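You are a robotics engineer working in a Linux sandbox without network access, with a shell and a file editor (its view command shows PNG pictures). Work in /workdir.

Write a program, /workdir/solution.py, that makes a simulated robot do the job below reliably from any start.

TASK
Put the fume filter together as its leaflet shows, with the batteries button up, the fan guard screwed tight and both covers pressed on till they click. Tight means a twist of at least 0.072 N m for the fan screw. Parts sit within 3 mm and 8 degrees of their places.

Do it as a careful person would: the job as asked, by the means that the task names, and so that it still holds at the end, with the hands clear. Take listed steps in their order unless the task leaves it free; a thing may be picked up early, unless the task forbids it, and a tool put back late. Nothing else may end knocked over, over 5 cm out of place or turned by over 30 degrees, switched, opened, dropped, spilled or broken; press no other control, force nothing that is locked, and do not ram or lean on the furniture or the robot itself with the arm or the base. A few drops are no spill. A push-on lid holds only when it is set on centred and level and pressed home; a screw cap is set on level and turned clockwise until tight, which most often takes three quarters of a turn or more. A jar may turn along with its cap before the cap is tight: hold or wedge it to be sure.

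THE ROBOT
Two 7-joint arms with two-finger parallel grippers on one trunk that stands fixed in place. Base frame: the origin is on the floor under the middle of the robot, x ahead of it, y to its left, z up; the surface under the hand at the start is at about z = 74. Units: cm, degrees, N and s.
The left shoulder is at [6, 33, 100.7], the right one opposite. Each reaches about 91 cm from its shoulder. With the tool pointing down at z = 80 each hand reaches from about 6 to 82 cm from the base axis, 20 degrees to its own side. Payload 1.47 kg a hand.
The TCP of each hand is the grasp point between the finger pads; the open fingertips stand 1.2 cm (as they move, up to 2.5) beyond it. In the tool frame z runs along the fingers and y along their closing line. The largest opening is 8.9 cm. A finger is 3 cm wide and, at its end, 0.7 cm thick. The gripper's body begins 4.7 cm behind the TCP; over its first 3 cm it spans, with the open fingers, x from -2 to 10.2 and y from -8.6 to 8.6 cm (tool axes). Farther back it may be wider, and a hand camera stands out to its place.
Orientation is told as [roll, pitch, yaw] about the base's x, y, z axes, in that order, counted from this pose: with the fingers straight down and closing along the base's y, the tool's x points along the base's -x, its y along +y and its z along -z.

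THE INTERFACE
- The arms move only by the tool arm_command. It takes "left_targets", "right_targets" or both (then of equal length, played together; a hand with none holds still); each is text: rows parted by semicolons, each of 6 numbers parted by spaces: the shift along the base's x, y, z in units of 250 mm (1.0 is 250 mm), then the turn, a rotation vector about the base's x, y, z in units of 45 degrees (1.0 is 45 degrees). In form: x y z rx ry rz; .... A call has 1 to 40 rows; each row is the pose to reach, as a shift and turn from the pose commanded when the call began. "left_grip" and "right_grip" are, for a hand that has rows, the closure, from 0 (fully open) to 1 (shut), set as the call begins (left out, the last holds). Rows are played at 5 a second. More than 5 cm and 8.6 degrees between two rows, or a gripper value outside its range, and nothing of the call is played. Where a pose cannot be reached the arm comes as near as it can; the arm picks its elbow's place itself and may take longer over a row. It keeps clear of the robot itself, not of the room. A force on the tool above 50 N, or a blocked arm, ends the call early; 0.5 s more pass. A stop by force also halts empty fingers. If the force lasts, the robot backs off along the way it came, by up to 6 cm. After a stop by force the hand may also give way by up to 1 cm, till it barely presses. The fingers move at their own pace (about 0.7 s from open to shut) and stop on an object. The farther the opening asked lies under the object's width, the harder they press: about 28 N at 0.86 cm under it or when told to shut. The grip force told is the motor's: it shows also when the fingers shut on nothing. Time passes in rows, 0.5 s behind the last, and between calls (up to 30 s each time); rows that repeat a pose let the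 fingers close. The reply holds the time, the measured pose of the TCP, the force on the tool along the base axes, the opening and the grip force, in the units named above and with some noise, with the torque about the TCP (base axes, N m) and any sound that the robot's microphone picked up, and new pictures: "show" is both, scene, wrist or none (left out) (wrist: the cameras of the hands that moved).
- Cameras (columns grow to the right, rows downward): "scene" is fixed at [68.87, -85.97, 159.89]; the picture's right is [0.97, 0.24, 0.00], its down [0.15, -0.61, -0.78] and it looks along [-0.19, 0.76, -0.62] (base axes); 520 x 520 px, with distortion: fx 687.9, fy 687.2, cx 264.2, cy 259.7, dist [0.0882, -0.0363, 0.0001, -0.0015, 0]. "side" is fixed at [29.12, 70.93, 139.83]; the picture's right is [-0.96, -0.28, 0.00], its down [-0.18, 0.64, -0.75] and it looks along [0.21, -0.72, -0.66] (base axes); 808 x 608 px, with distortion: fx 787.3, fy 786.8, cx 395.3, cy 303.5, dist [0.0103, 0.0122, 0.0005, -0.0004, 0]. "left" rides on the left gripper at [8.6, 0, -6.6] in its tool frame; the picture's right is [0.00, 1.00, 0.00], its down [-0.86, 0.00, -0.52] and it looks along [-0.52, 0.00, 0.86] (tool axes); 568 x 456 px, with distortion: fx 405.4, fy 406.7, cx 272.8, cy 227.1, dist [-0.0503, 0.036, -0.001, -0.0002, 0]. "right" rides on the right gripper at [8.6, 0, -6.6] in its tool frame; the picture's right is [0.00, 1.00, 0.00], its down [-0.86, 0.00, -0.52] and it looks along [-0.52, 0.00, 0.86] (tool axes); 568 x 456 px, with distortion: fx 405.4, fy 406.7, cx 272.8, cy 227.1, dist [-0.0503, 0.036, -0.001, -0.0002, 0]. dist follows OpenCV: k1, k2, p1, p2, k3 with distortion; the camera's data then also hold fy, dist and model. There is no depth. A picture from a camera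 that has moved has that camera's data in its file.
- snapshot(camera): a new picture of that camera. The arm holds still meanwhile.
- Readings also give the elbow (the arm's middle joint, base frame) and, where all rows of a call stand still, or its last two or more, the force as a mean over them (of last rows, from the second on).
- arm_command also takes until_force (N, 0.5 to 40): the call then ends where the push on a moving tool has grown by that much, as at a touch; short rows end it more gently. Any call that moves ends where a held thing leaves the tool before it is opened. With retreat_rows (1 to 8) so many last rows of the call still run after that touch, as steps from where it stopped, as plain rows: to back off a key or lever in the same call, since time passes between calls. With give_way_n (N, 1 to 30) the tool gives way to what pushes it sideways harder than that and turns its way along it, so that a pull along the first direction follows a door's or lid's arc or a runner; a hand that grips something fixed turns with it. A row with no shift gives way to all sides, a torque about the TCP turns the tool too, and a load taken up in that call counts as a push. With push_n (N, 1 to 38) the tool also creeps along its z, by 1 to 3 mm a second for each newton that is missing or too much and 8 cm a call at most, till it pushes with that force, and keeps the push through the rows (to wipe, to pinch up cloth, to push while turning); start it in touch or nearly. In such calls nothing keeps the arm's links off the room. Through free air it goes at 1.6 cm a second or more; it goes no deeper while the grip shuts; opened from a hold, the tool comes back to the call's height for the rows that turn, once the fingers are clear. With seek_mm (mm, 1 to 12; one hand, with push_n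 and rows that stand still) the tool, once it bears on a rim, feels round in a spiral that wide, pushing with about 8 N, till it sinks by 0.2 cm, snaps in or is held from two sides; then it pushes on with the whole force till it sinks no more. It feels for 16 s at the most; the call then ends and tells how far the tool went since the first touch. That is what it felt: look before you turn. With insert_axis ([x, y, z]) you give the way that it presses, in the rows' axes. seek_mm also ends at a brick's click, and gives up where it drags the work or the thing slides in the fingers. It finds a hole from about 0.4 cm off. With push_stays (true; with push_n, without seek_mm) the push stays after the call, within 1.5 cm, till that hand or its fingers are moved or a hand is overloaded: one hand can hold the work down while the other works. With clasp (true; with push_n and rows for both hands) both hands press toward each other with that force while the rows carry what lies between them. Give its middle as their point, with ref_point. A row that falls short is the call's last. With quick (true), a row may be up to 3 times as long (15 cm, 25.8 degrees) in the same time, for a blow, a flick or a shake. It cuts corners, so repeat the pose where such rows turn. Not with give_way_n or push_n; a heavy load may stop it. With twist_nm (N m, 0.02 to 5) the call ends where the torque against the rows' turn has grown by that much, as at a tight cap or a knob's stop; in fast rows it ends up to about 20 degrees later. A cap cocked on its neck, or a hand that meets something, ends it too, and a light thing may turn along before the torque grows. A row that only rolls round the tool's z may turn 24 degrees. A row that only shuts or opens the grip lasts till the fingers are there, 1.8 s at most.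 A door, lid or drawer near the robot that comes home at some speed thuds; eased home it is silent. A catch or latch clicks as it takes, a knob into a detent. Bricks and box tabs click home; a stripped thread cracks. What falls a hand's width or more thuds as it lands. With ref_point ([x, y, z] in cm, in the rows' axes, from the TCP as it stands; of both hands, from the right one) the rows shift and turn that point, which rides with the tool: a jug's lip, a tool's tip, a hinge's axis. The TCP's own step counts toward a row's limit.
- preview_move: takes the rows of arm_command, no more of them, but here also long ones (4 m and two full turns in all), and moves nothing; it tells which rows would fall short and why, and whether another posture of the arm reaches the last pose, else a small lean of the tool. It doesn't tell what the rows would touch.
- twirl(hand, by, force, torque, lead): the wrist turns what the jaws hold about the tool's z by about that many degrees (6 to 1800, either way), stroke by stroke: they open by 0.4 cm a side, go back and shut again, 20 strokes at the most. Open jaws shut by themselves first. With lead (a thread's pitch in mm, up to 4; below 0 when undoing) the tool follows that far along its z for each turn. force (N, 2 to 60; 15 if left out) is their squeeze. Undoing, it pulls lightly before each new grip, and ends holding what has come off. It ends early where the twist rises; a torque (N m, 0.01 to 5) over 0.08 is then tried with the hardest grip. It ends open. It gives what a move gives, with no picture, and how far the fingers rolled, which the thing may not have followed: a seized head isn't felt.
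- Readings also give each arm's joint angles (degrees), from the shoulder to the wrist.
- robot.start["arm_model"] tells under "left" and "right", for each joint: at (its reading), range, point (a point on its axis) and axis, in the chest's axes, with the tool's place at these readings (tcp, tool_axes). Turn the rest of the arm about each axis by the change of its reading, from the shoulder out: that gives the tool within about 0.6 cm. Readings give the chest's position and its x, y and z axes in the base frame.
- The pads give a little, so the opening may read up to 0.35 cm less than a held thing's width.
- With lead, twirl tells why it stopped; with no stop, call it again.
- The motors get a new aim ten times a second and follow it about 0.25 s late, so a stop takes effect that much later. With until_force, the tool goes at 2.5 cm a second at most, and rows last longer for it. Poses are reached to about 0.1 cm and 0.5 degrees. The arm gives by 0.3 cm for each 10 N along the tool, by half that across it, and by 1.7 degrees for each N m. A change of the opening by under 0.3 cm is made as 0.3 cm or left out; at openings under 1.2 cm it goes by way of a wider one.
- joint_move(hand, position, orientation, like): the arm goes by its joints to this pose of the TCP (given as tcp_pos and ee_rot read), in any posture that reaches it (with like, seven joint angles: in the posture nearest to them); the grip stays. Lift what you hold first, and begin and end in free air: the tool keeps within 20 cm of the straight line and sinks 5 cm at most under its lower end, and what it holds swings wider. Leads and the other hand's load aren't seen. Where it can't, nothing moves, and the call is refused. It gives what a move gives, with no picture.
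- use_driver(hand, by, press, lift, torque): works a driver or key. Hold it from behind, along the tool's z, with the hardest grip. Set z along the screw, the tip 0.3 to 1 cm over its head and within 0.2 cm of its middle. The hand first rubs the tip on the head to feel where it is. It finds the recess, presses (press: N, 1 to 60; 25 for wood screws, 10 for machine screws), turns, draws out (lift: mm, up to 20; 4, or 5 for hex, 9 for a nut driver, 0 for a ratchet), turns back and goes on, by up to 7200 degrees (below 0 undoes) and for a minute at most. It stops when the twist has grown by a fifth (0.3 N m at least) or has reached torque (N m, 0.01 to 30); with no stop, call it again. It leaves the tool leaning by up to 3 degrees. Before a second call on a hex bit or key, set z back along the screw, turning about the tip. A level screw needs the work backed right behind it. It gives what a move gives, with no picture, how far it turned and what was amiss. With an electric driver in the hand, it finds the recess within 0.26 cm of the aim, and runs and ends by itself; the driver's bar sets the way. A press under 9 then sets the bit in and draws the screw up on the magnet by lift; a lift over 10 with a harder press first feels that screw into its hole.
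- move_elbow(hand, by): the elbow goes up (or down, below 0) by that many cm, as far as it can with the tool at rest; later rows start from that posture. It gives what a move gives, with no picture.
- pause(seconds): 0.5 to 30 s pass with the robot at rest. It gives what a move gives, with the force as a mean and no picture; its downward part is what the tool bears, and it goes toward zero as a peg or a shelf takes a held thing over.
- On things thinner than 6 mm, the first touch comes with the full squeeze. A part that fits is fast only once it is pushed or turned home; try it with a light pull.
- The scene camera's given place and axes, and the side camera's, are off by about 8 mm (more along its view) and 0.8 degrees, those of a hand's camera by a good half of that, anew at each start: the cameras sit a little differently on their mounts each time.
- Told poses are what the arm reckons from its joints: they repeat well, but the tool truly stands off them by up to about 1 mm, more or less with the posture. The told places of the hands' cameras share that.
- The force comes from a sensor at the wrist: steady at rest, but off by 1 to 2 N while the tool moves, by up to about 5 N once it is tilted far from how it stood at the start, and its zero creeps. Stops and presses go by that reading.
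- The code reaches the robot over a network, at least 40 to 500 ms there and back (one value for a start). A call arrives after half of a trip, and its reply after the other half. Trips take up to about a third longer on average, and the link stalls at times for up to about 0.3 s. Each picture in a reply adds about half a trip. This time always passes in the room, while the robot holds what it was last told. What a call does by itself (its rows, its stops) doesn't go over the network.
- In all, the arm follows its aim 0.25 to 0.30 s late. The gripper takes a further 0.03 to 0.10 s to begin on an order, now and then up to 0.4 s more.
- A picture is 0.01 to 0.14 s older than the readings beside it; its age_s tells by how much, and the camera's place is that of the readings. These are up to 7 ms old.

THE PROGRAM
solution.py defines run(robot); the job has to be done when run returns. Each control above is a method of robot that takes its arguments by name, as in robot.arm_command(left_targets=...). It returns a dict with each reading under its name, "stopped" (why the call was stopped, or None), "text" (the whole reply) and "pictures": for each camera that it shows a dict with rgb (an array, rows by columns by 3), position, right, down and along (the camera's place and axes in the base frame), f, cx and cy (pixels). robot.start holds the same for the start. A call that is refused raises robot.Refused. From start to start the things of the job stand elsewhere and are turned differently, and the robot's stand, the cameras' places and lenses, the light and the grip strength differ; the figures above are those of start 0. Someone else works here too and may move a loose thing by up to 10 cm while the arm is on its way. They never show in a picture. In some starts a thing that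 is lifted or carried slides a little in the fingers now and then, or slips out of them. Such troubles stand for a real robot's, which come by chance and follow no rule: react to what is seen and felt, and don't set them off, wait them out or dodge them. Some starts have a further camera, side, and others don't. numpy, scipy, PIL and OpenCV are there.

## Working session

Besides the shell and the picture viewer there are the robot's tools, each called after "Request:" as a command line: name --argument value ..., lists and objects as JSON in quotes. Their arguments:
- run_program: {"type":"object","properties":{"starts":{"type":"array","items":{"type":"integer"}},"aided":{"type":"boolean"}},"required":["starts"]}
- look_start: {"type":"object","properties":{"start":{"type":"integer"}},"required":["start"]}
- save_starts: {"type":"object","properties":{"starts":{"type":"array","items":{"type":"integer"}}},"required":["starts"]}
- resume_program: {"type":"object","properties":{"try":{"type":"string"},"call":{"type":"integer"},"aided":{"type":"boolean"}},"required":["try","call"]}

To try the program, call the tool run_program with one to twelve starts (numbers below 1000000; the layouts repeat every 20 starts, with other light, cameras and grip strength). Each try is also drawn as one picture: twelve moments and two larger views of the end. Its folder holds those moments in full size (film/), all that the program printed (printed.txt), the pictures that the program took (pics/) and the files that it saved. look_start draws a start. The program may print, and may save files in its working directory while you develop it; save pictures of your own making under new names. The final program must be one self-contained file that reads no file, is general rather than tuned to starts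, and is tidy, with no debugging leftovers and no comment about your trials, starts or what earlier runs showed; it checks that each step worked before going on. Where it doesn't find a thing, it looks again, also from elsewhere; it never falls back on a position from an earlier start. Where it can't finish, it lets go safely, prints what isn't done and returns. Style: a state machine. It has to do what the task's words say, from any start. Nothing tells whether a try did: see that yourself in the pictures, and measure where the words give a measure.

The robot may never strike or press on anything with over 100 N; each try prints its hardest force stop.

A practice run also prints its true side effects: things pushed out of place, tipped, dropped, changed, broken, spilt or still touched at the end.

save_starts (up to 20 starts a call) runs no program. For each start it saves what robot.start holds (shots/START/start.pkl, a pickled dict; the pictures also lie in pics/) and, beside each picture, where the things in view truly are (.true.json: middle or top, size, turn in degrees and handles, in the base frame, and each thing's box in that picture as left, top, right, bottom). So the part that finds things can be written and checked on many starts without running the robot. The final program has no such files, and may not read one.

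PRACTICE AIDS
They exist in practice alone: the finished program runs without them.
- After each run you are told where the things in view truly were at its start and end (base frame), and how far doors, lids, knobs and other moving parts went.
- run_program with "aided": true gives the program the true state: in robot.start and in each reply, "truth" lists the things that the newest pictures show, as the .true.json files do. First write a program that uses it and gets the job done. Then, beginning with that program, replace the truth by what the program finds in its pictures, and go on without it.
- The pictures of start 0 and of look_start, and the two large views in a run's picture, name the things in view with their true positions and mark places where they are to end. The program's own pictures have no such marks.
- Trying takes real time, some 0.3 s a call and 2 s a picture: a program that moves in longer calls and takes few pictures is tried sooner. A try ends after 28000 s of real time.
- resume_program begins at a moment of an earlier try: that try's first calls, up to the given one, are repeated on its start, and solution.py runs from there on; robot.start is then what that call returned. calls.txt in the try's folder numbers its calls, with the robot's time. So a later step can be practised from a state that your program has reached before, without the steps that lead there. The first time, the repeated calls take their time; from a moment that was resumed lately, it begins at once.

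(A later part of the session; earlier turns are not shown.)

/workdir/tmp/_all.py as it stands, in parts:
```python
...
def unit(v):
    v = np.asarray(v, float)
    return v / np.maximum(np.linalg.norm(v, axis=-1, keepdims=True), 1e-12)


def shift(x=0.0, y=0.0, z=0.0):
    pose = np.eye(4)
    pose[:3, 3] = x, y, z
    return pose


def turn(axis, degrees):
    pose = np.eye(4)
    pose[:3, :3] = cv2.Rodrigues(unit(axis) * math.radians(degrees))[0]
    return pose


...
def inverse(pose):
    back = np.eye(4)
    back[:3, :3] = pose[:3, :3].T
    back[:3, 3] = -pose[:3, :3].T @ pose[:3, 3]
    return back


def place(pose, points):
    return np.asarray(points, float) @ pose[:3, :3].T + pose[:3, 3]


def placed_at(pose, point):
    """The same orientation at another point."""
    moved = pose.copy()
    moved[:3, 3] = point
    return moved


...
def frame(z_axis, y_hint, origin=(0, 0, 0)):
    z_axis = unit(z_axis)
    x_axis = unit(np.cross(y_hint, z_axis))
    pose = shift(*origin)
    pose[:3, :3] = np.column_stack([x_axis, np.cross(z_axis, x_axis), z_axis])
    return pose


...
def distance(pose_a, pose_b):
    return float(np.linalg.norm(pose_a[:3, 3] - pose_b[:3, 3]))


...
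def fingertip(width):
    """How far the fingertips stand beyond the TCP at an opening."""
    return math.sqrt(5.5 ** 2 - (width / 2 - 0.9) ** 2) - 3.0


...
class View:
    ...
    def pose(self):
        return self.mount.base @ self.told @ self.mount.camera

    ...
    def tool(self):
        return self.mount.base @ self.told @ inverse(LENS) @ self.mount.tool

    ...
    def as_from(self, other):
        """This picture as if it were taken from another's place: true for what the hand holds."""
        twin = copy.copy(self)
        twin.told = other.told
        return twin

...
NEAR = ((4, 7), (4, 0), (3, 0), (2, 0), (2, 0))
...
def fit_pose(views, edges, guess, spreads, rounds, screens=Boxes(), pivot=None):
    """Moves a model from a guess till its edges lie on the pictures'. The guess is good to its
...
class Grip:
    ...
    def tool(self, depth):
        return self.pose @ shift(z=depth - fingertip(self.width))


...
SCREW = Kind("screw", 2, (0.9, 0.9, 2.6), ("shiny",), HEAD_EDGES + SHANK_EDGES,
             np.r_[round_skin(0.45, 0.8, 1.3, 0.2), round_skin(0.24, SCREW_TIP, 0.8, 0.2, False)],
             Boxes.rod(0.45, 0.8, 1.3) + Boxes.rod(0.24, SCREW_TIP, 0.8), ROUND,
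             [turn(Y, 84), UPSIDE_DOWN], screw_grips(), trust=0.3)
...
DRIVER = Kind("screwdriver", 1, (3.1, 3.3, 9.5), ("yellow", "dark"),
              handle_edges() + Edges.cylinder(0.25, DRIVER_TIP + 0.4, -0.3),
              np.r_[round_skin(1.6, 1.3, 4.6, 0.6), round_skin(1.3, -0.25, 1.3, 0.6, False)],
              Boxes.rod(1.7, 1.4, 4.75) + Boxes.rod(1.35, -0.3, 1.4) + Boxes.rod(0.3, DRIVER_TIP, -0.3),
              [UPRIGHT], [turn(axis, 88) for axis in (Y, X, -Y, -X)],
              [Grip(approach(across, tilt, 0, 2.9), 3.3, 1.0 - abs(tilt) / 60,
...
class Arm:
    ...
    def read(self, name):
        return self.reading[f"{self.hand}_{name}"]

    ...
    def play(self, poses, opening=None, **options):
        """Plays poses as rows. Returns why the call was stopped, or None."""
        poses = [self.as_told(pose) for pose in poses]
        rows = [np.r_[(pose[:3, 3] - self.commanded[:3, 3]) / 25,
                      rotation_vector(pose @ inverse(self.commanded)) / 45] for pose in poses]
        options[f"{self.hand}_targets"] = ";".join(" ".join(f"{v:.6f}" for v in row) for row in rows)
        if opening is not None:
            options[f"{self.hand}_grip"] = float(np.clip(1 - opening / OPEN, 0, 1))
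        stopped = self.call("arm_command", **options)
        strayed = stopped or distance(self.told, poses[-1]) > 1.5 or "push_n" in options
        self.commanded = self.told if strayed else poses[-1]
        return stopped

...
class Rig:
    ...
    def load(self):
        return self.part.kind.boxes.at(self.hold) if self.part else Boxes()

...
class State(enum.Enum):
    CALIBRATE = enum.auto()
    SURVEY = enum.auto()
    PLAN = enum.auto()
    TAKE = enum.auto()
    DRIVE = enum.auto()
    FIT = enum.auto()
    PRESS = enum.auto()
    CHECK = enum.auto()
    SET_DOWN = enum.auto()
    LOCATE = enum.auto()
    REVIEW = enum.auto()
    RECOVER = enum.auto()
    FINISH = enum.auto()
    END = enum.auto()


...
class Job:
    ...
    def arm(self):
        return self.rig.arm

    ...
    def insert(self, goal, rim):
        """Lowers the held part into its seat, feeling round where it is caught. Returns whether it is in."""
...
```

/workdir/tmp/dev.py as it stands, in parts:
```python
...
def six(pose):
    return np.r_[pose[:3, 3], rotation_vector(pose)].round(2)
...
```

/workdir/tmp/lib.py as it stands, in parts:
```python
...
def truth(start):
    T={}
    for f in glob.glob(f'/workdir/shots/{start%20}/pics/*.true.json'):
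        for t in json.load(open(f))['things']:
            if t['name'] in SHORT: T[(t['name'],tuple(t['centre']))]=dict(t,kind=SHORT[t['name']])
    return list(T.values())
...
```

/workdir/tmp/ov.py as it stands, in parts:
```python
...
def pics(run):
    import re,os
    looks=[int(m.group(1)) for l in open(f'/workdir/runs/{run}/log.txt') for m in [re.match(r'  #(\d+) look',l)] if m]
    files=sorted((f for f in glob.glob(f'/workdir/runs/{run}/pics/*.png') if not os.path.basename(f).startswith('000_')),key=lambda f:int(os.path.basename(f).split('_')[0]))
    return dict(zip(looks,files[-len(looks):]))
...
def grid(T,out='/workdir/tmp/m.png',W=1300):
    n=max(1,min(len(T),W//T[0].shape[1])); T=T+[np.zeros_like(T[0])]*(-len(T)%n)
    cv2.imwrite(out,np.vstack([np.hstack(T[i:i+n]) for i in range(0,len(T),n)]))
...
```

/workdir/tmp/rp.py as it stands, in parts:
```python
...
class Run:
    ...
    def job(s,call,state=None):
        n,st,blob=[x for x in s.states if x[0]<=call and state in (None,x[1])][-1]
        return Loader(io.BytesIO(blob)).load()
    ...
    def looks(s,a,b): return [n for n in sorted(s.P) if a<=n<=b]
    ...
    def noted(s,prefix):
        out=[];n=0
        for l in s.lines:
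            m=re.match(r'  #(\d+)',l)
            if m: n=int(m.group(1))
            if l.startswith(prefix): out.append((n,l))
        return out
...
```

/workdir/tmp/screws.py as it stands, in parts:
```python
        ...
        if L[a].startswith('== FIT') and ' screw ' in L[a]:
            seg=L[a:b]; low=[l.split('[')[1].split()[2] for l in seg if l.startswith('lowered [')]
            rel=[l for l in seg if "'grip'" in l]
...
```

```bash
cd /workdir/tmp; cat > hd.py <<'E'
"""dataset of hold checks"""
from rp import *
def cases(names):
    for name in names:
        R=Run(name); truth={}
        if os.path.exists(f'/workdir/runs/{name}/truth.pkl'):
            with open(f'/workdir/runs/{name}/truth.pkl','rb') as f:
                while True:
                    try: n,t=pickle.load(f); truth[n]=t
                    except EOFError: break
        holds=R.noted('hold '); lows=R.noted('lowered [')
        for (a,st,_),(b,prev) in zip(R.states[1:],[(y[0],x[1]) for x,y in zip(R.states,R.states[2:])]):
            if st not in ('FIT','SET_DOWN','DRIVE') or prev!='TAKE': continue
            h=[(n,l) for n,l in holds if a<n<=b]
            if not h: continue
            n,l=h[0]; job=R.job(a,st)
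            v=np.array(l[l.index('[')+1:l.index(']')].split(),float)
            low=[float(x[x.index('[')+1:-1].split()[2]) for m,x in lows if n<m<=(h[1][0] if len(h)>1 else b)]
            yield dict(run=name,n=n,job=job,views=[R.view(k,job) for k in R.looks(n-2,n)],old=v,low=low,state=st,truth=truth.get(n),R=R)
E
cat > h_a.py <<'E'
from hd import *
import time
names=[os.path.basename(p) for p in sorted(glob.glob('/workdir/runs/03[12]_*'))]
RIM={'battery':3.6,'yellow filter':3.6,'carbon cartridge':3.6,'fan':0.4,'fan guard':0.57,'blue cover':2.0,'green cover':2.0}
for c in cases(names):
    rig=c['job'].rig; kind=rig.part.kind
    if kind in (SCREW,): continue
    view=c['views'][-1]; views=[o.as_from(view) for o in c['views']]; guess=view.tool@rig.hold
    pivot=view.tool@shift(z=fingertip(view.width)-0.8); twist=6 if kind is DRIVER else 0.2
    def fit(x,z,t,sp,rounds=NEAR): return fit_pose(views,kind.edges,pivot@shift(x,0,z)@turn(Y,t)@inverse(pivot)@guess,sp,rounds,pivot=pivot)
    firm=fit(0,0,0,(0.1,0.03,0.015,0.2,0.3,twist),NEAR[1:])
    t0=time.time()
    S=[(0,0),(-.3,0),(.3,0),(-.6,0),(.6,0),(0,.35),(0,.7),(-.3,.3),(-.55,.55)]
    free=max((fit(x,z,t,(0.3,0.03,0.3,0.2,5,twist)) for x,z in S for t in (0,-7,7)),key=lambda f:f.share)
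    d=lambda f: six(inverse(pivot)@f.pose@inverse(guess)@pivot)[[0,2,4]]
    zt=[round(c['old'][2]+l,2) for l in c['low'][-1:] if abs(l)<0.8]
    if free.share>firm.share+0.08 or firm.share<0.5: print(c['run'][9:],c['n'],rig.arm.hand[0],kind.name[:9],c['state'][:3],'tilt',round(c['job'].transfer.grip.tilt),'firm',d(firm),round(firm.share,2),'free',d(free),round(free.share,2),'ztouch',zt,flush=True)
E
OMP_NUM_THREADS=1 timeout 550 python3 h_a.py
```

```text
22 104 l battery FIT tilt 0 firm [-0.09  0.   -0.31] 0.67 free [-0.19  0.11 -0.41] 0.78 ztouch [np.float64(-0.04)]
22 125 l battery FIT tilt 0 firm [-0.06 -0.    0.07] 0.46 free [-0.11  0.03 -1.04] 0.59 ztouch [np.float64(-0.07)]
22 273 r fan guard FIT tilt 0 firm [0.09 0.07 0.34] 0.7 free [-0.    0.18 -0.32] 0.86 ztouch [np.float64(0.14)]
23 102 l battery FIT tilt 0 firm [0.   0.   0.14] 0.56 free [-0.21  0.23  1.54] 0.72 ztouch [np.float64(-0.04)]
23 123 l battery FIT tilt 0 firm [-0.03  0.   -0.22] 0.55 free [-0.77  0.57  5.35] 0.66 ztouch [np.float64(-0.03)]
23 380 r screwdriv DRI tilt 0 firm [-0.02 -0.   -0.2 ] 0.33 free [ 0.28 -0.31 -1.31] 0.41 ztouch []
27 125 r battery FIT tilt 0 firm [-0.06  0.01 -0.38] 0.58 free [-0.23  0.19  0.1 ] 0.73 ztouch [np.float64(-0.04)]
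27 197 l carbon ca FIT tilt 0 firm [ 0.01 -0.01 -0.  ] 0.51 free [ 0.07  0.41 -1.22] 0.9 ztouch [np.float64(0.46)]
27 427 l green cov FIT tilt 0 firm [-0.02 -0.01 -0.3 ] 0.7 free [-0.25  0.13  0.84] 0.95 ztouch [np.float64(0.37)]
28 112 l battery FIT tilt 0 firm [-0.04  0.   -0.22] 0.52 free [-0.15  0.1  -0.05] 0.68 ztouch [np.float64(-0.12)]
28 136 l battery FIT tilt 0 firm [-0.04  0.01 -0.26] 0.46 free [-0.13  0.12 -0.34] 0.62 ztouch [np.float64(-0.05)]
28 159 r yellow fi FIT tilt 0 firm [-0.04 -0.   -0.21] 0.74 free [ 0.02 -0.02 -1.1 ] 0.88 ztouch [np.float64(0.01)]
29 110 r battery FIT tilt 0 firm [-0.02  0.   -0.13] 0.56 free [-0.22  0.17  0.17] 0.7 ztouch [np.float64(-0.03)]
29 152 l battery FIT tilt 0 firm [-0.   -0.    0.01] 0.21 free [-0.05 -0.18 -3.55] 0.64 ztouch [np.float64(0.01)]
29 176 l yellow fi FIT tilt 0 firm [-0.07  0.01 -0.04] 0.32 free [-0.82  0.5   0.13] 0.93 ztouch [np.float64(0.01)]
29 219 l carbon ca FIT tilt 0 firm [ 0.01 -0.   -0.02] 0.41 free [-0.37 -0.12  0.89] 0.86 ztouch [np.float64(0.03)]
29 270 l fan FIT tilt 0 firm [-0.01 -0.02 -0.47] 0.32 free [-0.39  0.13  1.37] 0.81 ztouch [np.float64(0.15)]
29 295 r fan guard FIT tilt 0 firm [-0.05  0.    0.07] 0.18 free [-0.09  0.51 -0.24] 0.83 ztouch [np.float64(0.48)]
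29 428 l screwdriv DRI tilt 0 firm [-0.02  0.   -0.02] 0.37 free [-0.37 -0.12  0.7 ] 0.59 ztouch []
30 105 l battery FIT tilt 0 firm [ 0.05  0.01 -0.15] 0.64 free [ 0.02  0.07 -0.58] 0.79 ztouch [np.float64(-0.07)]
30 128 r battery FIT tilt 0 firm [0.03 0.   0.  ] 0.55 free [-0.1   0.2   0.15] 0.75 ztouch [np.float64(-0.09)]
30 154 l yellow fi FIT tilt 0 firm [ 0.05 -0.02  0.08] 0.85 free [ 0.16 -0.11 -1.07] 0.97 ztouch [np.float64(-0.04)]
30 175 l carbon ca FIT tilt 0 firm [-0.03  0.01 -0.22] 0.78 free [ 0.12 -0.08 -1.52] 0.97 ztouch [np.float64(-0.03)]
30 198 r carbon ca FIT tilt 0 firm [-0.08 -0.01 -0.1 ] 0.77 free [-0.12  0.05  0.1 ] 0.9 ztouch [np.float64(0.0)]
31 142 l battery FIT tilt 0 firm [-0.1   0.01 -0.36] 0.72 free [-0.37  0.23  1.43] 0.81 ztouch [np.float64(-0.21)]
31 165 l battery FIT tilt 0 firm [-0.13  0.   -0.34] 0.6 free [-0.82  0.49  4.9 ] 0.68 ztouch [np.float64(-0.1)]
31 207 l carbon ca FIT tilt 0 firm [-0.13  0.02  0.25] 0.71 free [-0.18  0.07  0.75] 0.83 ztouch [np.float64(0.02)]
32 100 l battery FIT tilt 0 firm [-0.07 -0.    0.09] 0.56 free [-0.81  0.59  3.84] 0.66 ztouch [np.float64(0.02)]
32 123 r battery FIT tilt 0 firm [-0.06  0.   -0.21] 0.55 free [-0.88  0.67  5.93] 0.72 ztouch [np.float64(-0.08)]
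32 146 l yellow fi FIT tilt 0 firm [-0.11 -0.   -0.01] 0.75 free [-0.04 -0.07 -1.41] 0.94 ztouch [np.float64(0.0)]
32 170 l carbon ca FIT tilt 0 firm [-0.03 -0.01 -0.13] 0.74 free [ 0.05 -0.01 -1.25] 0.94 ztouch [np.float64(0.02)]
32 194 l carbon ca FIT tilt 0 firm [ 0.15  0.02 -0.54] 0.79 free [ 0.15  0.11 -1.28] 0.93 ztouch [np.float64(0.14)]
32 479 r screwdriv FIT tilt 60 firm [0.01 0.01 0.14] 0.38 free [-0.05  0.22  7.28] 0.8 ztouch []
35 94 l battery FIT tilt 0 firm [-0.04  0.   -0.3 ] 0.61 free [-0.07  0.05 -0.62] 0.7 ztouch [np.float64(-0.06)]
35 116 l battery FIT tilt 0 firm [-0.09  0.   -0.28] 0.56 free [-0.19  0.12 -0.14] 0.66 ztouch [np.float64(-0.11)]
35 140 l yellow fi FIT tilt 0 firm [-0.02 -0.01  0.  ] 0.82 free [ 0.13 -0.1  -1.41] 0.97 ztouch [np.float64(0.0)]
35 186 r carbon ca FIT tilt 0 firm [ 0.02 -0.    0.07] 0.66 free [-0.06  0.08  0.43] 0.79 ztouch [np.float64(-0.04)]
35 207 r fan FIT tilt 0 firm [-0.16 -0.03  0.12] 0.65 free [-0.16 -0.05  0.26] 0.77 ztouch [np.float64(-0.1)]
37 108 r battery FIT tilt 0 firm [ 0.03  0.01 -0.33] 0.53 free [-0.23  0.28  0.14] 0.67 ztouch [np.float64(-0.05)]
37 134 l battery FIT tilt 0 firm [-0.03 -0.   -0.05] 0.29 free [-0.4   0.12 -0.26] 0.68 ztouch []
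37 189 l battery FIT tilt 0 firm [-0.02  0.   -0.04] 0.33 free [-0.12 -0.04 -0.56] 0.67 ztouch [np.float64(0.04)]
37 213 l yellow fi FIT tilt 0 firm [-0.16  0.01 -0.  ] 0.37 free [-0.17 -0.13 -0.68] 0.94 ztouch [np.float64(0.03)]
37 251 l carbon ca FIT tilt 0 firm [-0.07  0.    0.03] 0.36 free [-0.07 -0.14 -0.73] 0.93 ztouch [np.float64(-0.01)]
37 275 l carbon ca FIT tilt 0 firm [ 0.01  0.   -0.16] 0.46 free [-0.25 -0.18 -0.95] 0.94 ztouch []
37 352 r fan FIT tilt 0 firm [-0.02  0.    0.02] 0.11 free [-0.01  0.41 -0.41] 0.7 ztouch [np.float64(0.34)]
37 407 l fan guard FIT tilt 0 firm [-0.06 -0.03 -1.31] 0.4 free [-0.24  0.04 -0.4 ] 0.88 ztouch [np.float64(0.13)]
37 560 l screwdriv DRI tilt 0 firm [ 0.02 -0.    0.04] 0.22 free [-0.49 -0.03  0.96] 0.52 ztouch []
37 728 l blue cove FIT tilt 0 firm [-0.04 -0.01  0.03] 0.18 free [-0.21 -0.13  0.76] 0.93 ztouch []
37 840 l blue cove FIT tilt 0 firm [ 0.02 -0.01 -0.07] 0.16 free [-0.16 -0.23  0.76] 0.95 ztouch []
38 106 l battery FIT tilt 0 firm [-0.06 -0.    0.16] 0.28 free [-0.32  0.13 -0.34] 0.73 ztouch []
38 161 l battery FIT tilt 0 firm [ 0.05  0.01 -0.39] 0.53 free [-0.02  0.11 -0.55] 0.68 ztouch [np.float64(-0.22)]
38 183 l battery FIT tilt 0 firm [ 0.    0.01 -0.43] 0.57 free [-0.04  0.08 -0.74] 0.68 ztouch [np.float64(-0.09)]
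```

```bash
cd /workdir; for r in 29 32 37; do grep -E "^hold screwdriver|look" runs/032_start$r/log.txt | grep -B1 "^hold" | grep look | awk '{printf "%s ", $1}'; echo; done; python3 tmp/ov.py 130 1.25 032_start29:428,469:hold 032_start32:386-440:hold 032_start37:560,582,611:hold
```

```text
#428 #439 #449 #459 #469 
#385 #395 #399 #403 #407 #479 #493 
#560 #571 #582 #596 #611 #625 #640 
```

View /workdir/tmp/m.png

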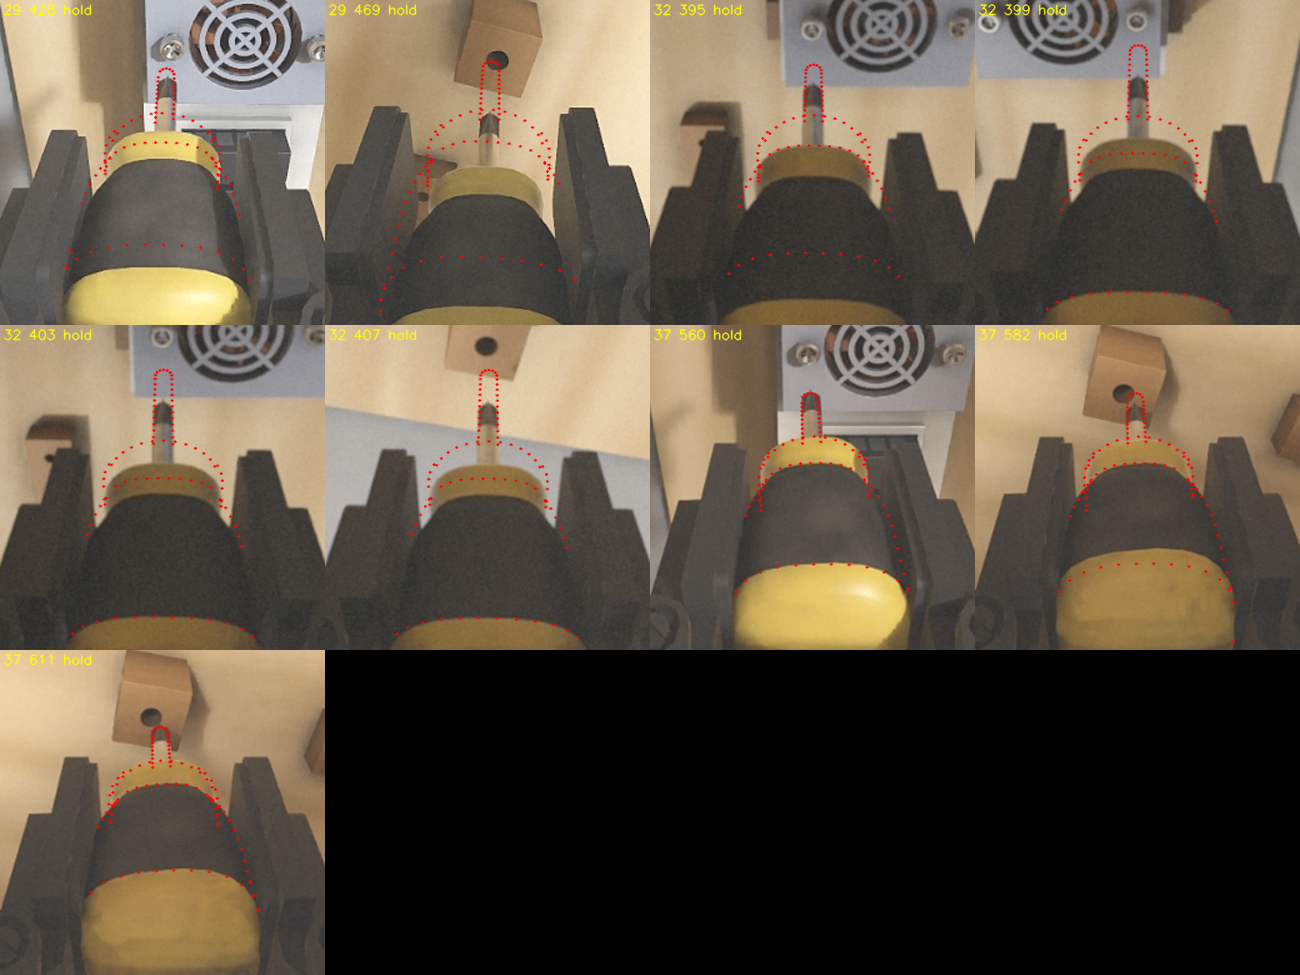

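```bash
cd /workdir/tmp; cat > h_b.py <<'E'
from hd import *
import time
names=[os.path.basename(p) for p in sorted(glob.glob('/workdir/runs/03[12]_*'))]
def search(views,kind,guess,pivot,shifts,spins,depth):
    twist=6 if kind is DRIVER else 0.2
    def tried(way,spin):
        fit=fit_pose(views,kind.edges,pivot@shift(way)@turn(Y,spin)@inverse(pivot)@guess,(0.3,0.03,depth,0.2,0.5,twist),NEAR,pivot=pivot)
        return fit.share-0.1*distance(fit.pose,guess)-0.015*abs(spin),fit
    return max(itertools.starmap(tried,itertools.product(shifts,spins)),key=lambda e:e[0])[1]
T=[]
for c in cases(names):
    rig=c['job'].rig; kind=rig.part.kind
    if kind in (SCREW,): continue
    view=c['views'][-1]; views=[o.as_from(view) for o in c['views']]; guess=view.tool@rig.hold
    grip=view.tool@shift(z=fingertip(view.width)-0.8); twist=6 if kind is DRIVER else 0.2
    firm=fit_pose(views,kind.edges,guess,(0.1,0.03,0.015,0.2,0.3,twist),NEAR[1:],pivot=grip)
    t0=time.time()
    ray=frame(guess[:3,3]-view.eye,view.tool[:3,1],guess[:3,3])
    free=search(views,kind,guess,ray,np.arange(-3,4)*0.3,(0,-5,5,-10,10),0.025)
    d=lambda f: six(inverse(grip)@f.pose@inverse(guess)@grip)[[0,2,4]]
    zt=[round(float(c['old'][2]+l),2) for l in c['low'][-1:] if abs(l)<0.8]
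    s=''
    if zt and c['job'].transfer.grip.tilt<1:
        foot=place(free.pose,-kind.size[2]/2*Z*np.sign(free.pose[2,2])); foot0=place(guess,-kind.size[2]/2*Z*np.sign(guess[2,2]))
        r=unit(foot-view.eye); move=r*(foot0[2]-zt[0]-0.03-foot[2])/r[2]
        g=shift(*move)@free.pose
        pin=search(views,kind,g,placed_at(view.tool,foot+move),(0,),(0,-3,3),0.003); s=f'pin {d(pin)} {pin.share:.2f}'
    if free.share>firm.share+0.08 or firm.share<0.5: print(c['run'][9:],c['n'],rig.arm.hand[0],kind.name[:7],c['state'][:3],'firm',d(firm),round(firm.share,2),'free',d(free),round(free.share,2),'z',zt,s,f'{time.time()-t0:.1f}s',flush=True)
E
OMP_NUM_THREADS=1 timeout 550 python3 h_b.py
```

```text
22 125 l battery FIT firm [-0.06 -0.    0.07] 0.46 free [-0.15 -0.12  0.62] 0.52 z [-0.07] pin [-0.03 -0.04 -1.79] 0.57 0.6s
22 273 r fan gua FIT firm [0.09 0.07 0.34] 0.7 free [ 0.02  0.16 -0.2 ] 0.85 z [0.14] pin [ 0.01  0.17 -0.27] 0.86 1.2s
23 102 l battery FIT firm [0.   0.   0.14] 0.56 free [ 0.04  0.03 -0.26] 0.67 z [-0.04] pin [ 0.08 -0.01 -0.62] 0.84 0.6s
23 380 r screwdr DRI firm [-0.02 -0.   -0.2 ] 0.33 free [-0.02 -0.02 -0.31] 0.44 z []  0.9s
27 197 l carbon  FIT firm [ 0.01 -0.01 -0.  ] 0.51 free [ 0.23  0.1  -3.88] 0.7 z [0.46] pin [-0.09  0.49  0.3 ] 0.70 0.7s
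28 136 l battery FIT firm [-0.04  0.01 -0.26] 0.46 free [-0.01 -0.01 -0.61] 0.51 z [-0.05] pin [-0.   -0.02 -0.82] 0.56 0.6s
29 152 l battery FIT firm [-0.   -0.    0.01] 0.21 free [-0.25 -0.2  -0.45] 0.55 z [0.01] pin [-0.48  0.04  0.01] 0.56 0.6s
29 176 l yellow  FIT firm [-0.07  0.01 -0.04] 0.32 free [-0.15 -0.15 -0.16] 0.79 z [0.01] pin [-0.33  0.04  0.62] 0.83 0.6s
29 219 l carbon  FIT firm [ 0.01 -0.   -0.02] 0.41 free [-0.33 -0.17  0.59] 0.85 z [0.03] pin [-0.56  0.07  0.87] 0.72 0.6s
29 270 l fan FIT firm [-0.01 -0.02 -0.47] 0.32 free [-0.24 -0.09  3.32] 0.54 z [0.15] pin [-0.42  0.18  1.1 ] 0.80 1.0s
29 295 r fan gua FIT firm [-0.05  0.    0.07] 0.18 free [0.14 0.25 1.38] 0.47 z [0.48] pin [-0.09  0.51 -0.19] 0.83 1.1s
29 428 l screwdr DRI firm [-0.02  0.   -0.02] 0.37 free [-0.29 -0.22  0.26] 0.64 z []  1.1s
30 105 l battery FIT firm [ 0.05  0.01 -0.15] 0.64 free [ 0.04  0.04 -0.36] 0.79 z [-0.07] pin [ 0.12 -0.04 -0.84] 0.78 1.0s
30 128 r battery FIT firm [0.03 0.   0.  ] 0.55 free [ 0.05  0.05 -0.49] 0.7 z [-0.09] pin [ 0.15 -0.06 -0.99] 0.64 0.7s
30 175 l carbon  FIT firm [-0.03  0.01 -0.22] 0.78 free [ 0.09 -0.05 -1.55] 0.98 z [-0.03] pin [ 0.03  0.01 -1.11] 0.80 0.7s
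31 228 l carbon  FIT firm [-0.13 -0.01 -0.19] 0.77 free [-0.07 -0.08 -0.53] 0.86 z [0.02] pin [-0.18  0.05  0.04] 0.80 0.6s
32 170 l carbon  FIT firm [-0.03 -0.01 -0.13] 0.74 free [ 0.04  0.01 -1.1 ] 0.95 z [0.02] pin [-0.02  0.06 -0.93] 0.90 0.7s
32 194 l carbon  FIT firm [ 0.15  0.02 -0.54] 0.79 free [ 0.14  0.12 -1.17] 0.93 z [0.14] pin [ 0.07  0.18 -0.93] 0.91 0.6s
32 479 r screwdr FIT firm [0.01 0.01 0.14] 0.38 free [0.02 0.04 1.21] 0.57 z []  0.8s
37 108 r battery FIT firm [ 0.03  0.01 -0.33] 0.53 free [ 0.03  0.01 -0.86] 0.68 z [-0.05] pin [ 0.07 -0.02 -1.31] 0.64 0.6s
37 134 l battery FIT firm [-0.03 -0.   -0.05] 0.29 free [-0.17 -0.14 -1.12] 0.68 z []  0.6s
37 189 l battery FIT firm [-0.02  0.   -0.04] 0.33 free [-0.09 -0.08 -0.59] 0.67 z [0.04] pin [-0.23  0.07 -0.09] 0.65 0.6s
37 213 l yellow  FIT firm [-0.16  0.01 -0.  ] 0.37 free [-0.16 -0.13 -0.67] 0.94 z [0.03] pin [-0.37  0.06  0.38] 0.80 0.6s
37 251 l carbon  FIT firm [-0.07  0.    0.03] 0.36 free [-0.1  -0.12 -0.58] 0.9 z [-0.01] pin [-0.3   0.01  1.04] 0.79 0.6s
37 275 l carbon  FIT firm [ 0.01  0.   -0.16] 0.46 free [-0.32 -0.16  1.35] 0.86 z []  0.6s
37 352 r fan FIT firm [-0.02  0.    0.02] 0.11 free [0.13 0.25 0.69] 0.53 z [0.34] pin [ 0.02  0.37 -0.04] 0.65 0.8s
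37 407 l fan gua FIT firm [-0.06 -0.03 -1.31] 0.4 free [-0.2  -0.01 -0.04] 0.85 z [0.13] pin [-0.33  0.16 -1.32] 0.72 1.1s
37 560 l screwdr DRI firm [ 0.02 -0.    0.04] 0.22 free [-0.32 -0.26 -0.18] 0.47 z []  0.9s
37 728 l blue co FIT firm [-0.04 -0.01  0.03] 0.18 free [-0.21 -0.14  0.78] 0.94 z []  0.7s
37 840 l blue co FIT firm [ 0.02 -0.01 -0.07] 0.16 free [-0.17 -0.22  0.66] 0.97 z []  0.7s
38 106 l battery FIT firm [-0.06 -0.    0.16] 0.28 free [-0.2  -0.01  4.7 ] 0.6 z []  0.6s
```

```bash
cd /workdir; for f in runs/02[3-9]*/log.txt runs/03[012]*/log.txt; do echo "$(echo $f | cut -c6-16) takes=$(grep -c '^== TAKE' $f) $(grep '^TROUBLE' $f | cut -c9-42 | sort | uniq -c | awk '{$1=$1};1' | tr '\n' ';')"; done; echo; grep -h -B3 "^seated?" runs/03[12]*/log.txt | grep -E "^(== CHECK|seated)" | paste - - | grep -E "fan|cover" | awk '{$1="";$2="";$3=""; print}' | sed 's/setbacks.*seated?//' | sort
```

```text
023_start20 takes=3 2 the part has left the fingers;2 the part is not found;
023_start24 takes=22 1 the part has left the fingers;
023_start33 takes=7 7 it found no way there; nothing mov;
024_start21 takes=19 2 the fingers missed the part;1 the part has slid too far in the f;1 the part is not where it was;
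024_start25 takes=14 6 the cover does not click;
024_start34 takes=13 2 the part is not where it was;4 there is no way to take the part;
024_start36 takes=20 1 the fingers met something;1 the part has left the fingers;2 the part is not seen in its seat;1 the part is not seen in the finger;
024_start42 takes=7 1 the part has left the fingers;5 the part is not found;
024_start53 takes=13 1 the cover does not click;1 the part has left the fingers;5 the part is not found;1 the part is not seen in its seat;1 the part is not seen in the finger;
025_start36 takes=0 
026_start36 takes=0 
027_start36 takes=0 
028_start25 takes=2 1 the part is not seen in its seat;1 the part is not where it was;4 there is no way to take the part;
029_start25 takes=0 
030_start25 takes=0 
031_start22 takes=10 4 the arm finds no way;1 the fingers missed the part;1 the part has left the fingers;
031_start23 takes=11 6 the part is not seen in the finger;
031_start26 takes=3 6 the arm finds no way;1 the part has left the fingers;
031_start27 takes=13 
032_start28 takes=14 5 it found no way there; nothing mov;
032_start29 takes=12 1 the part has left the fingers;1 the part is not seen in its seat;5 there is no way to take the part;
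032_start30 takes=9 4 the part is not found;1 the part is not seen in its seat;
032_start31 takes=11 6 the arm finds no way;1 the housing is not seen;4 the housing is not seen clearly;
032_start32 takes=14 2 the part has left the fingers;3 the part is not found;2 the part is not seen in its seat;
032_start35 takes=9 1 the guard is not seen in its seat;4 the part is not found;
032_start37 takes=19 2 the cover does not click;7 the part does not go in;
032_start38 takes=6 1 the part does not go in;5 the part is not found;

   -0.01 -0.08 0.28 -0.03 -0.08] 0.7 == CHECK @275 fan guard setbacks=1 cpu=48 wall=669
   -0.03 -0.08 1.08 -0.08] 0.78 == CHECK @363 fan setbacks=0 cpu=57 wall=1028
   -0.03 0.13 0.77 -0.14] 0.79 == CHECK @263 fan setbacks=0 cpu=31 wall=547
   -0.04 0.44 0.02 0.13] 0.73 == CHECK @254 fan guard setbacks=0 cpu=37 wall=453
   -0.06 -0.03 -0.02 -0.03 0.35] 0.64 == CHECK @433 fan guard setbacks=0.5 cpu=64 wall=1321
   0. -0.26 0.84 0.11] 0.77 == CHECK @230 fan setbacks=0 cpu=35 wall=408
   0.01 -0.01 0.09 0.78 0.07] 0.59 == CHECK @287 fan guard setbacks=0 cpu=33 wall=618
   0.02 -0.24 1.05 -0.07] 0.61 == CHECK @239 fan guard setbacks=0 cpu=42 wall=503
   0.03 -0.14 1.41 0.3 ] 0.8 == CHECK @215 fan setbacks=0 cpu=41 wall=412
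   0.03 0. -0.35 -1.72 0.12] 0.61 == CHECK @231 fan setbacks=0 cpu=44 wall=513
   fan  [ 0. 0.04 -0.02 -0.21 1.12 0.48] 0.59
   fan  [ 0.02 0.03 -0. -0.02 -0.1 0.22] 0.59
   fan  [ 0.04 0.06 -0.02 0.4 0.09 -0.53] 0.72
   fan  [-0. 0.01 -0.09 0.4 0.07 0.02] 0.67
   fan  [-0.03 0.08 -0.09 0.66 0.26 -0.68] 0.74
   fan guard  [ 0.06 -0.04 0.03 0.03 0.47 -0.16] 0.74
   fan guard  [-0.03 -0.04 -0.03 -0.35 0.01 -0.32] 0.75
   fan guard  [-0.08 0.15 -0.04 0.31 0.26 0.05] 0.74
   fan guard  [-0.1 0.15 -0.06 0.15 0.19 -0.04] 0.72
   fan guard  [-0.11 -0.03 -0.05 0.3 -0.23 -0.23] 0.72
```

```bash
cd /workdir; for f in runs/02[3-9]*/log.txt runs/03[012]*/log.txt; do grep -n "has left the fingers" $f | cut -d: -f1 | while read n; do echo "--- $(echo $f | cut -c6-16) $(head -$n $f | grep '^==' | tail -1 | cut -c1-40)"; head -$n $f | grep -E "^  #.* (arm_|joint|use_)" | tail -3 | sed -E 's/ j=\[[^]]*\]//; s/ f=\[[^]]*\]//; s/arm_comma//' | cut -c1-190; done; done
```

```text
--- 023_start20 == FIT @101 battery setbacks=0 cpu=32 wa
  #100 t=199.3 l  n=1 {'grip': 0.899} p=[44.0, 34.96, 81.23] r=[-0.3, -0.3, 37.3] w=1.8  
  #101 t=200.4 l  n=2 {} p=[43.97, 34.9, 84.25] r=[-0.4, 0.2, 37.3] w=1.8  
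  #102 t=201.8 l  n=23 {} p=[45.07, 32.82, 88.01] r=[0.0, 0.0, 51.8] w=0.96  row 5 (left hand): the held thing left the tool 
--- 023_start20 == SET_DOWN @135 battery setbacks=1 cpu=
  #136 t=272.9 r  n=20 {} p=[37.45, 10.06, 84.87] r=[-19.7, 30.2, -39.4] w=1.76  
  #137 t=273.8 r  n=1 {} p=[37.45, 10.04, 85.52] r=[-19.7, 30.3, -39.4] w=1.76  
  #138 t=275.6 r  n=17 {} p=[34.97, -5.07, 90.44] r=[-8.1, 25.8, -41.4] w=0.92  row 5 (right hand): the held thing left the tool {'heard': 'thud'}
--- 023_start24 == DRIVE @404 screwdriver setbacks=2 cpu
  #403 t=816.1 r  n=1 {'grip': 1.0} p=[52.44, -19.22, 82.97] r=[-2.1, 0.2, -166.5] w=3.16  
  #404 t=817.4 r  n=3 {} p=[52.4, -19.21, 86.98] r=[-2.1, 0.3, -166.4] w=3.16  
  #405 t=819.5 r  n=14 {} p=[55.71, -8.92, 91.45] r=[-1.3, 0.7, -129.3] w=0.0  row 8 (right hand): the held thing left the tool 
--- 024_start36 == SET_DOWN @404 screw setbacks=2.5 cpu=
  #402 t=722.1 r  n=3 {'until_force': 5} p=[50.97, -8.02, 84.88] r=[0.1, -27.8, 179.9] w=0.87  
  #404 t=723.4 r  n=1 {} p=[50.85, -7.9, 85.01] r=[0.1, -27.8, -180.0] w=0.87  
  #405 t=727.8 r  n=22 {} p=[44.6, -4.16, 84.84] r=[28.6, -9.9, 164.6] w=0.0  row 7 (right hand): the held thing left the tool 
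--- 024_start42 == FIT @239 fan guard setbacks=0 cpu=35 
  #238 t=426.1 r  n=1 {'grip': 0.471} p=[61.07, -27.07, 77.23] r=[0.0, 0.0, 167.2] w=5.56  
  #239 t=427.4 r  n=2 {} p=[61.06, -27.11, 80.2] r=[0.0, 0.0, 167.2] w=5.56  
  #240 t=433.5 r  n=30 {} p=[61.41, -6.14, 85.5] r=[-0.1, -0.1, -26.1] w=4.6  row 26 (right hand): the held thing left the tool 
--- 024_start53 == RECOVER @424 screwdriver setbacks=1 c
  #421 t=892.0 r  n=11 {} p=[46.83, -18.9, 89.23] r=[-0.2, 0.8, -80.3] w=3.36  
  #423 t=894.1 r  n=3 {'until_force': 5} p=[46.84, -18.86, 86.76] r=[-0.2, 0.8, -80.3] w=3.4  
  #425 t=895.3 r  n=2 {} p=[46.83, -18.87, 87.12] r=[-0.2, 0.8, -80.3] w=0.0  row 1 (right hand): the held thing left the tool 
--- 031_start22 == FIT @334 screw setbacks=0.5 cpu=47 wa
  #333 t=513.7 l  n=1 {'grip': 1.0} p=[49.46, 4.75, 77.55] r=[0.1, 56.3, 85.5] w=0.88  
  #334 t=514.8 l  n=2 {} p=[49.46, 4.77, 80.52] r=[0.1, 56.3, 85.5] w=0.88  
  #335 t=519.0 l  n=29 {} p=[58.57, 1.25, 86.07] r=[43.8, -8.5, 166.9] w=0.0  row 18 (left hand): the held thing left the tool 
--- 031_start26 == FIT @173 battery setbacks=0 cpu=63 wa
  #172 t=301.2 l  n=1 {'grip': 0.899} p=[44.4, 22.98, 80.98] r=[0.1, -0.4, -173.5] w=1.79  
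  #173 t=302.2 l  n=2 {} p=[44.46, 22.96, 83.98] r=[0.1, -0.4, -173.5] w=1.79  
  #174 t=304.6 l  n=11 {} p=[59.79, 10.41, 88.53] r=[0.2, -0.4, -179.9] w=0.97  row 10 (left hand): the held thing left the tool 
--- 032_start29 == TAKE @119 battery setbacks=0 cpu=30 w
  #127 t=218.2 l  n=2 {'until_force': 4} p=[61.54, 26.58, 81.1] r=[-0.4, -0.1, 65.0] w=3.56  
  #128 t=219.5 l  n=1 {'grip': 0.899} p=[61.53, 26.59, 81.1] r=[-0.3, -0.1, 65.0] w=1.85  
  #129 t=220.7 l  n=2 {} p=[61.46, 26.61, 84.05] r=[-0.3, -0.1, 65.0] w=0.95  row 2 (left hand): the held thing left the tool 
--- 032_start32 == FIT @240 fan guard setbacks=0 cpu=45 
  #239 t=400.4 r  n=1 {'grip': 0.471} p=[60.48, -32.07, 77.16] r=[-0.1, 0.0, 81.2] w=5.57  
  #240 t=401.4 r  n=2 {} p=[60.48, -32.05, 80.15] r=[-0.1, 0.0, 81.2] w=5.57  
  #241 t=404.1 r  n=40 {} p=[58.74, -27.43, 84.28] r=[0.1, 0.2, 134.8] w=4.49  row 11 (right hand): the held thing left the tool 
--- 032_start32 == TAKE @447 screwdriver setbacks=1 cpu=
  #453 t=832.2 r  n=1 {'until_force': 4} p=[38.63, -18.75, 79.15] r=[10.5, 7.8, 153.4] w=5.09  
  #454 t=833.4 r  n=1 {'grip': 1.0} p=[38.63, -18.73, 79.16] r=[10.5, 7.8, 153.5] w=3.41  
  #455 t=834.8 r  n=3 {} p=[38.61, -18.77, 83.18] r=[10.5, 7.8, 153.5] w=0.0  row 3 (right hand): the held thing left the tool 
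```

```bash
cd /workdir; python3 - <<'E'
import glob,re
for f in sorted(glob.glob('/workdir/runs/0[2-9]*/log.txt')):
    if f[14:17]<'023' or f[14:17]>'032': continue
    L=open(f).read().splitlines()
    idx=[i for i,l in enumerate(L) if l.startswith('==')]
    for a,b in zip(idx,idx[1:]):
        if L[a].startswith('== FIT') and ('cover' in L[a] or 'guard' in L[a] or ' fan set' in L[a]):
            out=[]
            for l in L[a:b]:
                if l.startswith(('lowered [','sought [')): out.append(l[:4]+l.split('[')[1].split()[2]+(' '+l.split('hand):')[-1][:28] if l.startswith('sought') else ''))
                m=re.search(r"'push_n': (\d+)",l)
                if m and 'seek' not in l: out.append('p'+m.group(1))
                if 'snap' in l: out.append('SNAP')
            if 'cover' in L[a] or len(out)>1: print(f[14:-8],L[a].split()[2:5],out,L[b].split()[1])
E
```

```text
024_start21 ['@239', 'fan', 'setbacks=0'] ['lowe0.35', 'soug-0.02  it sank and bears again, or', 'lowe-0.03'] CHECK
024_start21 ['@290', 'fan', 'guard'] ['lowe0.49', 'soug-0.04  it sank and bears again, or', 'lowe-0.04'] CHECK
024_start21 ['@598', 'blue', 'cover'] ['lowe0.31', 'p12', 'p22', 'SNAP'] CHECK
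024_start21 ['@623', 'green', 'cover'] [] RECOVER
024_start21 ['@659', 'green', 'cover'] ['lowe0.22', 'p12', 'p22', 'SNAP'] CHECK
024_start25 ['@271', 'fan', 'guard'] ['lowe0.53', 'soug-0.  it sank and bears again, or', 'lowe-0.'] CHECK
024_start25 ['@471', 'blue', 'cover'] ['lowe0.31', 'p12', 'p22'] PRESS
024_start34 ['@314', 'fan', 'setbacks=0'] ['lowe0.35', 'soug-0.14  it sank and bears again, or', 'lowe-0.14'] CHECK
024_start34 ['@338', 'fan', 'guard'] ['lowe0.4', 'soug-0.04 sought [ 0.08 -0.13 -0.04  0', 'lowe-0.03'] CHECK
024_start36 ['@271', 'fan', 'setbacks=0'] ['lowe0.35', 'soug-0.03  it sank and bears again, or', 'lowe-0.03'] CHECK
024_start36 ['@298', 'fan', 'guard'] ['lowe0.48', 'soug-0.04  it sank and bears again, or', 'lowe-0.04'] CHECK
024_start53 ['@263', 'fan', 'guard'] ['lowe0.51', 'soug-0.05 sought [ 0.26 -0.16 -0.05  0', 'lowe-0.04'] CHECK
024_start53 ['@444', 'blue', 'cover'] ['lowe0.3', 'p12', 'SNAP'] CHECK
024_start53 ['@468', 'green', 'cover'] ['lowe0.29', 'p12', 'p22'] PRESS
028_start25 ['@471', 'blue', 'cover'] ['lowe0.29', 'SNAP'] CHECK
028_start25 ['@509', 'green', 'cover'] ['lowe0.14'] PRESS
031_start22 ['@241', 'fan', 'setbacks=1'] ['lowe0.37', 'soug0.  it sank and bears again, or', 'lowe0.'] CHECK
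031_start22 ['@269', 'fan', 'guard'] ['lowe0.51', 'soug-0.04  it sank and bears again, or', 'lowe-0.04'] CHECK
031_start23 ['@214', 'fan', 'setbacks=0'] ['lowe0.36', 'soug-0.05  it sank and bears again, or', 'lowe-0.05'] CHECK
031_start23 ['@240', 'fan', 'guard'] ['lowe0.49', 'soug0.03  it sank and bears again, or', 'lowe0.03'] CHECK
031_start27 ['@242', 'fan', 'guard'] ['lowe0.53', 'soug0.01  it sank and bears again, or', 'lowe0.01'] CHECK
031_start27 ['@400', 'blue', 'cover'] ['lowe0.06', 'p12', 'p22', 'SNAP'] PLAN
031_start27 ['@423', 'green', 'cover'] ['lowe0.38', 'SNAP', 'soug-0.04  it sank and bears again, or'] PLAN
032_start28 ['@223', 'fan', 'setbacks=0'] ['lowe0.35', 'soug-0.06  it sank and bears again, or', 'lowe-0.06'] CHECK
032_start29 ['@266', 'fan', 'setbacks=0'] ['lowe0.71', 'soug0.16  it sank and bears again, or', 'lowe0.17'] CHECK
032_start29 ['@291', 'fan', 'guard'] ['lowe0.53', 'soug0.02  it sank and bears again, or', 'lowe0.02'] CHECK
032_start31 ['@248', 'fan', 'setbacks=0'] ['lowe0.44', 'soug-0.05 sought [-0.14 -0.17 -0.05  0', 'lowe-0.04'] CHECK
032_start31 ['@272', 'fan', 'guard'] ['lowe0.54', 'soug-0.02  it sank and bears again, or', 'lowe-0.02'] CHECK
032_start32 ['@216', 'fan', 'setbacks=0'] ['lowe0.36', 'soug-0.16 sought [ 0.15 -0.13 -0.16  0', 'lowe-0.17'] CHECK
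032_start32 ['@260', 'fan', 'guard'] ['lowe0.49', 'soug-0.07 sought [ 0.27  0.11 -0.07  0', 'lowe-0.06'] CHECK
032_start35 ['@224', 'fan', 'guard'] ['lowe0.51', 'soug0.32 sought [ 0.27  0.1   0.32  0', 'lowe0.25'] CHECK
032_start37 ['@348', 'fan', 'setbacks=0'] ['lowe0.31', 'soug-0.09 sought [-0.12  0.08 -0.09 -0', 'lowe-0.07'] CHECK
032_start37 ['@403', 'fan', 'guard'] ['lowe0.76', 'soug0.32 sought [ 0.1  -0.22  0.32 -0', 'lowe0.33', 'lowe0.77', 'soug0.26 sought [ 0.29  0.13  0.26 -0', 'lowe0.27'] CHECK
032_start37 ['@663', 'blue', 'cover'] ['lowe2.26', 'soug2.26 sought [ 0.12 -0.14  2.26 -0', 'lowe2.27', 'lowe2.25', 'soug2.2 sought [-0.38  0.41  2.2  -0', 'lowe2.21'] RECOVER
032_start37 ['@724', 'blue', 'cover'] ['lowe2.66', 'soug0.98  it sank and bears again, or', 'p12', 'p22'] PRESS
032_start37 ['@778', 'blue', 'cover'] ['lowe2.29', 'soug2.21 sought [ 0.11  0.28  2.21 -0', 'lowe2.24', 'lowe2.24', 'soug2.22 sought [ 0.17  0.1   2.22 -0', 'lowe2.23'] RECOVER
032_start37 ['@836', 'blue', 'cover'] ['lowe2.62', 'soug0.88  it sank and bears again, or', 'p12', 'p22'] PRESS
032_start37 ['@889', 'blue', 'cover'] ['lowe2.27', 'soug2.26 sought [-0.07 -0.11  2.26 -0', 'lowe2.26', 'lowe2.24', 'soug2.24 sought [ 0.21 -0.21  2.24  0', 'lowe2.24'] FINISH
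```

```bash
cd /workdir; head -30 runs/032_start31/log.txt | grep -v "^  #.*look" | sed -E 's/ f=\[[^]]*\]//' | cut -c1-170 | head -24; grep -E "^(==|TROUBLE)" runs/032_start31/log.txt | head -20; python3 - <<'E'
import sys; sys.path.insert(0,'/workdir/tmp')
import ov,cv2,numpy as np
P=ov.pics('032_start31'); ks=sorted(P)[:20]; print(ks)
T=[cv2.putText(cv2.resize(cv2.imread(P[k]),None,fx=.45,fy=.45,interpolation=cv2.INTER_AREA),str(k),(3,14),0,.5,(0,0,255),1) for k in ks[:15]]
ov.grid(T)
E
```

```text
== CALIBRATE @0 battery setbacks=0 cpu=1 wall=0
  #1 t=1.0 l arm_comma n=1 {'grip': 0.0} p=[35.13, 17.29, 109.5] r=[0.0, 0.0, 0.0] w=8.89 j=[61, -32, -24, 122, -12, 88, -139]  
  #2 t=3.9 l joint_mov n=1 {} p=[27.96, 49.96, 105.04] r=[0.1, 0.0, 59.9] w=8.89 j=[-35, -40, -2, 138, -1, 82, -156]  
  #3 t=5.0 r arm_comma n=1 {'grip': 0.0} p=[43.99, -14.3, 103.62] r=[0.0, 0.0, 0.1] w=8.89 j=[83, -18, -50, 117, -14, 76, -142]  
  #4 t=8.4 r joint_mov n=1 {} p=[28.04, -50.02, 105.0] r=[0.1, -0.1, -60.1] w=8.89 j=[-35, -40, -2, 138, -1, 82, -156]  
  #5 t=11.6 r joint_mov n=1 {} p=[55.09, -10.03, 100.3] r=[-0.1, 30.8, -90.1] w=8.89 j=[8, 6, 6, 109, 34, 61, -91]  
  #7 t=14.3 r joint_mov n=1 {} p=[66.71, 4.19, 96.35] r=[-0.1, 30.8, -90.0] w=8.89 j=[22, 41, 3, 66, 30, 63, -78]  
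  #9 t=16.9 r joint_mov n=1 {} p=[66.78, 4.11, 87.45] r=[-0.1, 30.8, -90.1] w=8.89 j=[24, 45, 1, 73, 35, 54, -85]  
  #11 t=21.1 r joint_mov n=1 {} p=[65.71, 8.15, 89.23] r=[0.1, 14.9, 179.9] w=8.89 j=[37, 48, 0, 63, -10, 58, 42]  
TROUBLE the housing is not seen clearly
== RECOVER @12 battery setbacks=1 cpu=2 wall=20
== CALIBRATE @12 battery setbacks=1 cpu=2 wall=20
  #13 t=23.8 l arm_comma n=1 {'grip': 0.0} p=[27.99, 50.0, 105.0] r=[0.1, 0.0, 59.8] w=8.89 j=[-35, -40, -2, 138, -1, 82, -156]  
  #14 t=24.9 l joint_mov n=1 {} p=[27.99, 50.0, 105.0] r=[0.1, 0.0, 59.8] w=8.89 j=[-35, -40, -2, 138, -1, 82, -156]  
  #15 t=25.9 r arm_comma n=1 {'grip': 0.0} p=[65.71, 8.14, 89.23] r=[0.1, 14.9, 180.0] w=8.89 j=[37, 48, 0, 63, -10, 58, 42]  
  #16 t=30.9 r joint_mov n=1 {} p=[28.01, -49.98, 105.07] r=[0.0, 0.1, -60.3] w=8.89 j=[-35, -40, -2, 137, -1, 83, -156]  
  #17 t=34.2 r joint_mov n=1 {} p=[54.97, -10.03, 110.4] r=[0.0, 30.8, -89.9] w=8.89 j=[7, 4, 6, 96, 31, 75, -84]  
  #19 t=36.6 r joint_mov n=1 {} p=[66.64, 4.03, 97.36] r=[-0.1, 31.0, -90.1] w=8.89 j=[23, 40, 0, 66, 31, 64, -78]  
  #21 t=39.1 r joint_mov n=1 {} p=[66.55, 4.09, 88.41] r=[0.0, 31.0, -90.1] w=8.89 j=[22, 44, 3, 74, 33, 54, -84]  
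  #23 t=43.1 r joint_mov n=1 {} p=[65.8, 8.08, 90.08] r=[0.1, 14.8, -179.9] w=8.89 j=[38, 48, -1, 62, -10, 59, 41]  
TROUBLE the housing is not seen clearly
== RECOVER @24 battery setbacks=2 cpu=4 wall=40
== CALIBRATE @0 battery setbacks=0 cpu=1 wall=0
TROUBLE the housing is not seen clearly
== RECOVER @12 battery setbacks=1 cpu=2 wall=20
== CALIBRATE @12 battery setbacks=1 cpu=2 wall=20
TROUBLE the housing is not seen clearly
== RECOVER @24 battery setbacks=2 cpu=4 wall=40
== CALIBRATE @24 battery setbacks=2 cpu=4 wall=40
TROUBLE the housing is not seen
== RECOVER @30 battery setbacks=3 cpu=4 wall=50
== CALIBRATE @30 battery setbacks=3 cpu=4 wall=50
TROUBLE the housing is not seen clearly
== RECOVER @42 battery setbacks=4 cpu=5 wall=68
== CALIBRATE @42 battery setbacks=4 cpu=5 wall=68
TROUBLE the housing is not seen clearly
== RECOVER @54 battery setbacks=5 cpu=7 wall=87
== CALIBRATE @54 battery setbacks=5 cpu=7 wall=87
== SURVEY @82 battery setbacks=0 cpu=11 wall=138
== PLAN @130 battery setbacks=0 cpu=24 wall=218
== TAKE @130 battery setbacks=0 cpu=26 wall=220
== FIT @138 battery setbacks=0 cpu=26 wall=232
[6, 8, 10, 12, 18, 20, 22, 24, 30, 36, 38, 40, 42, 48, 50, 52, 54, 60, 62, 64]
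```

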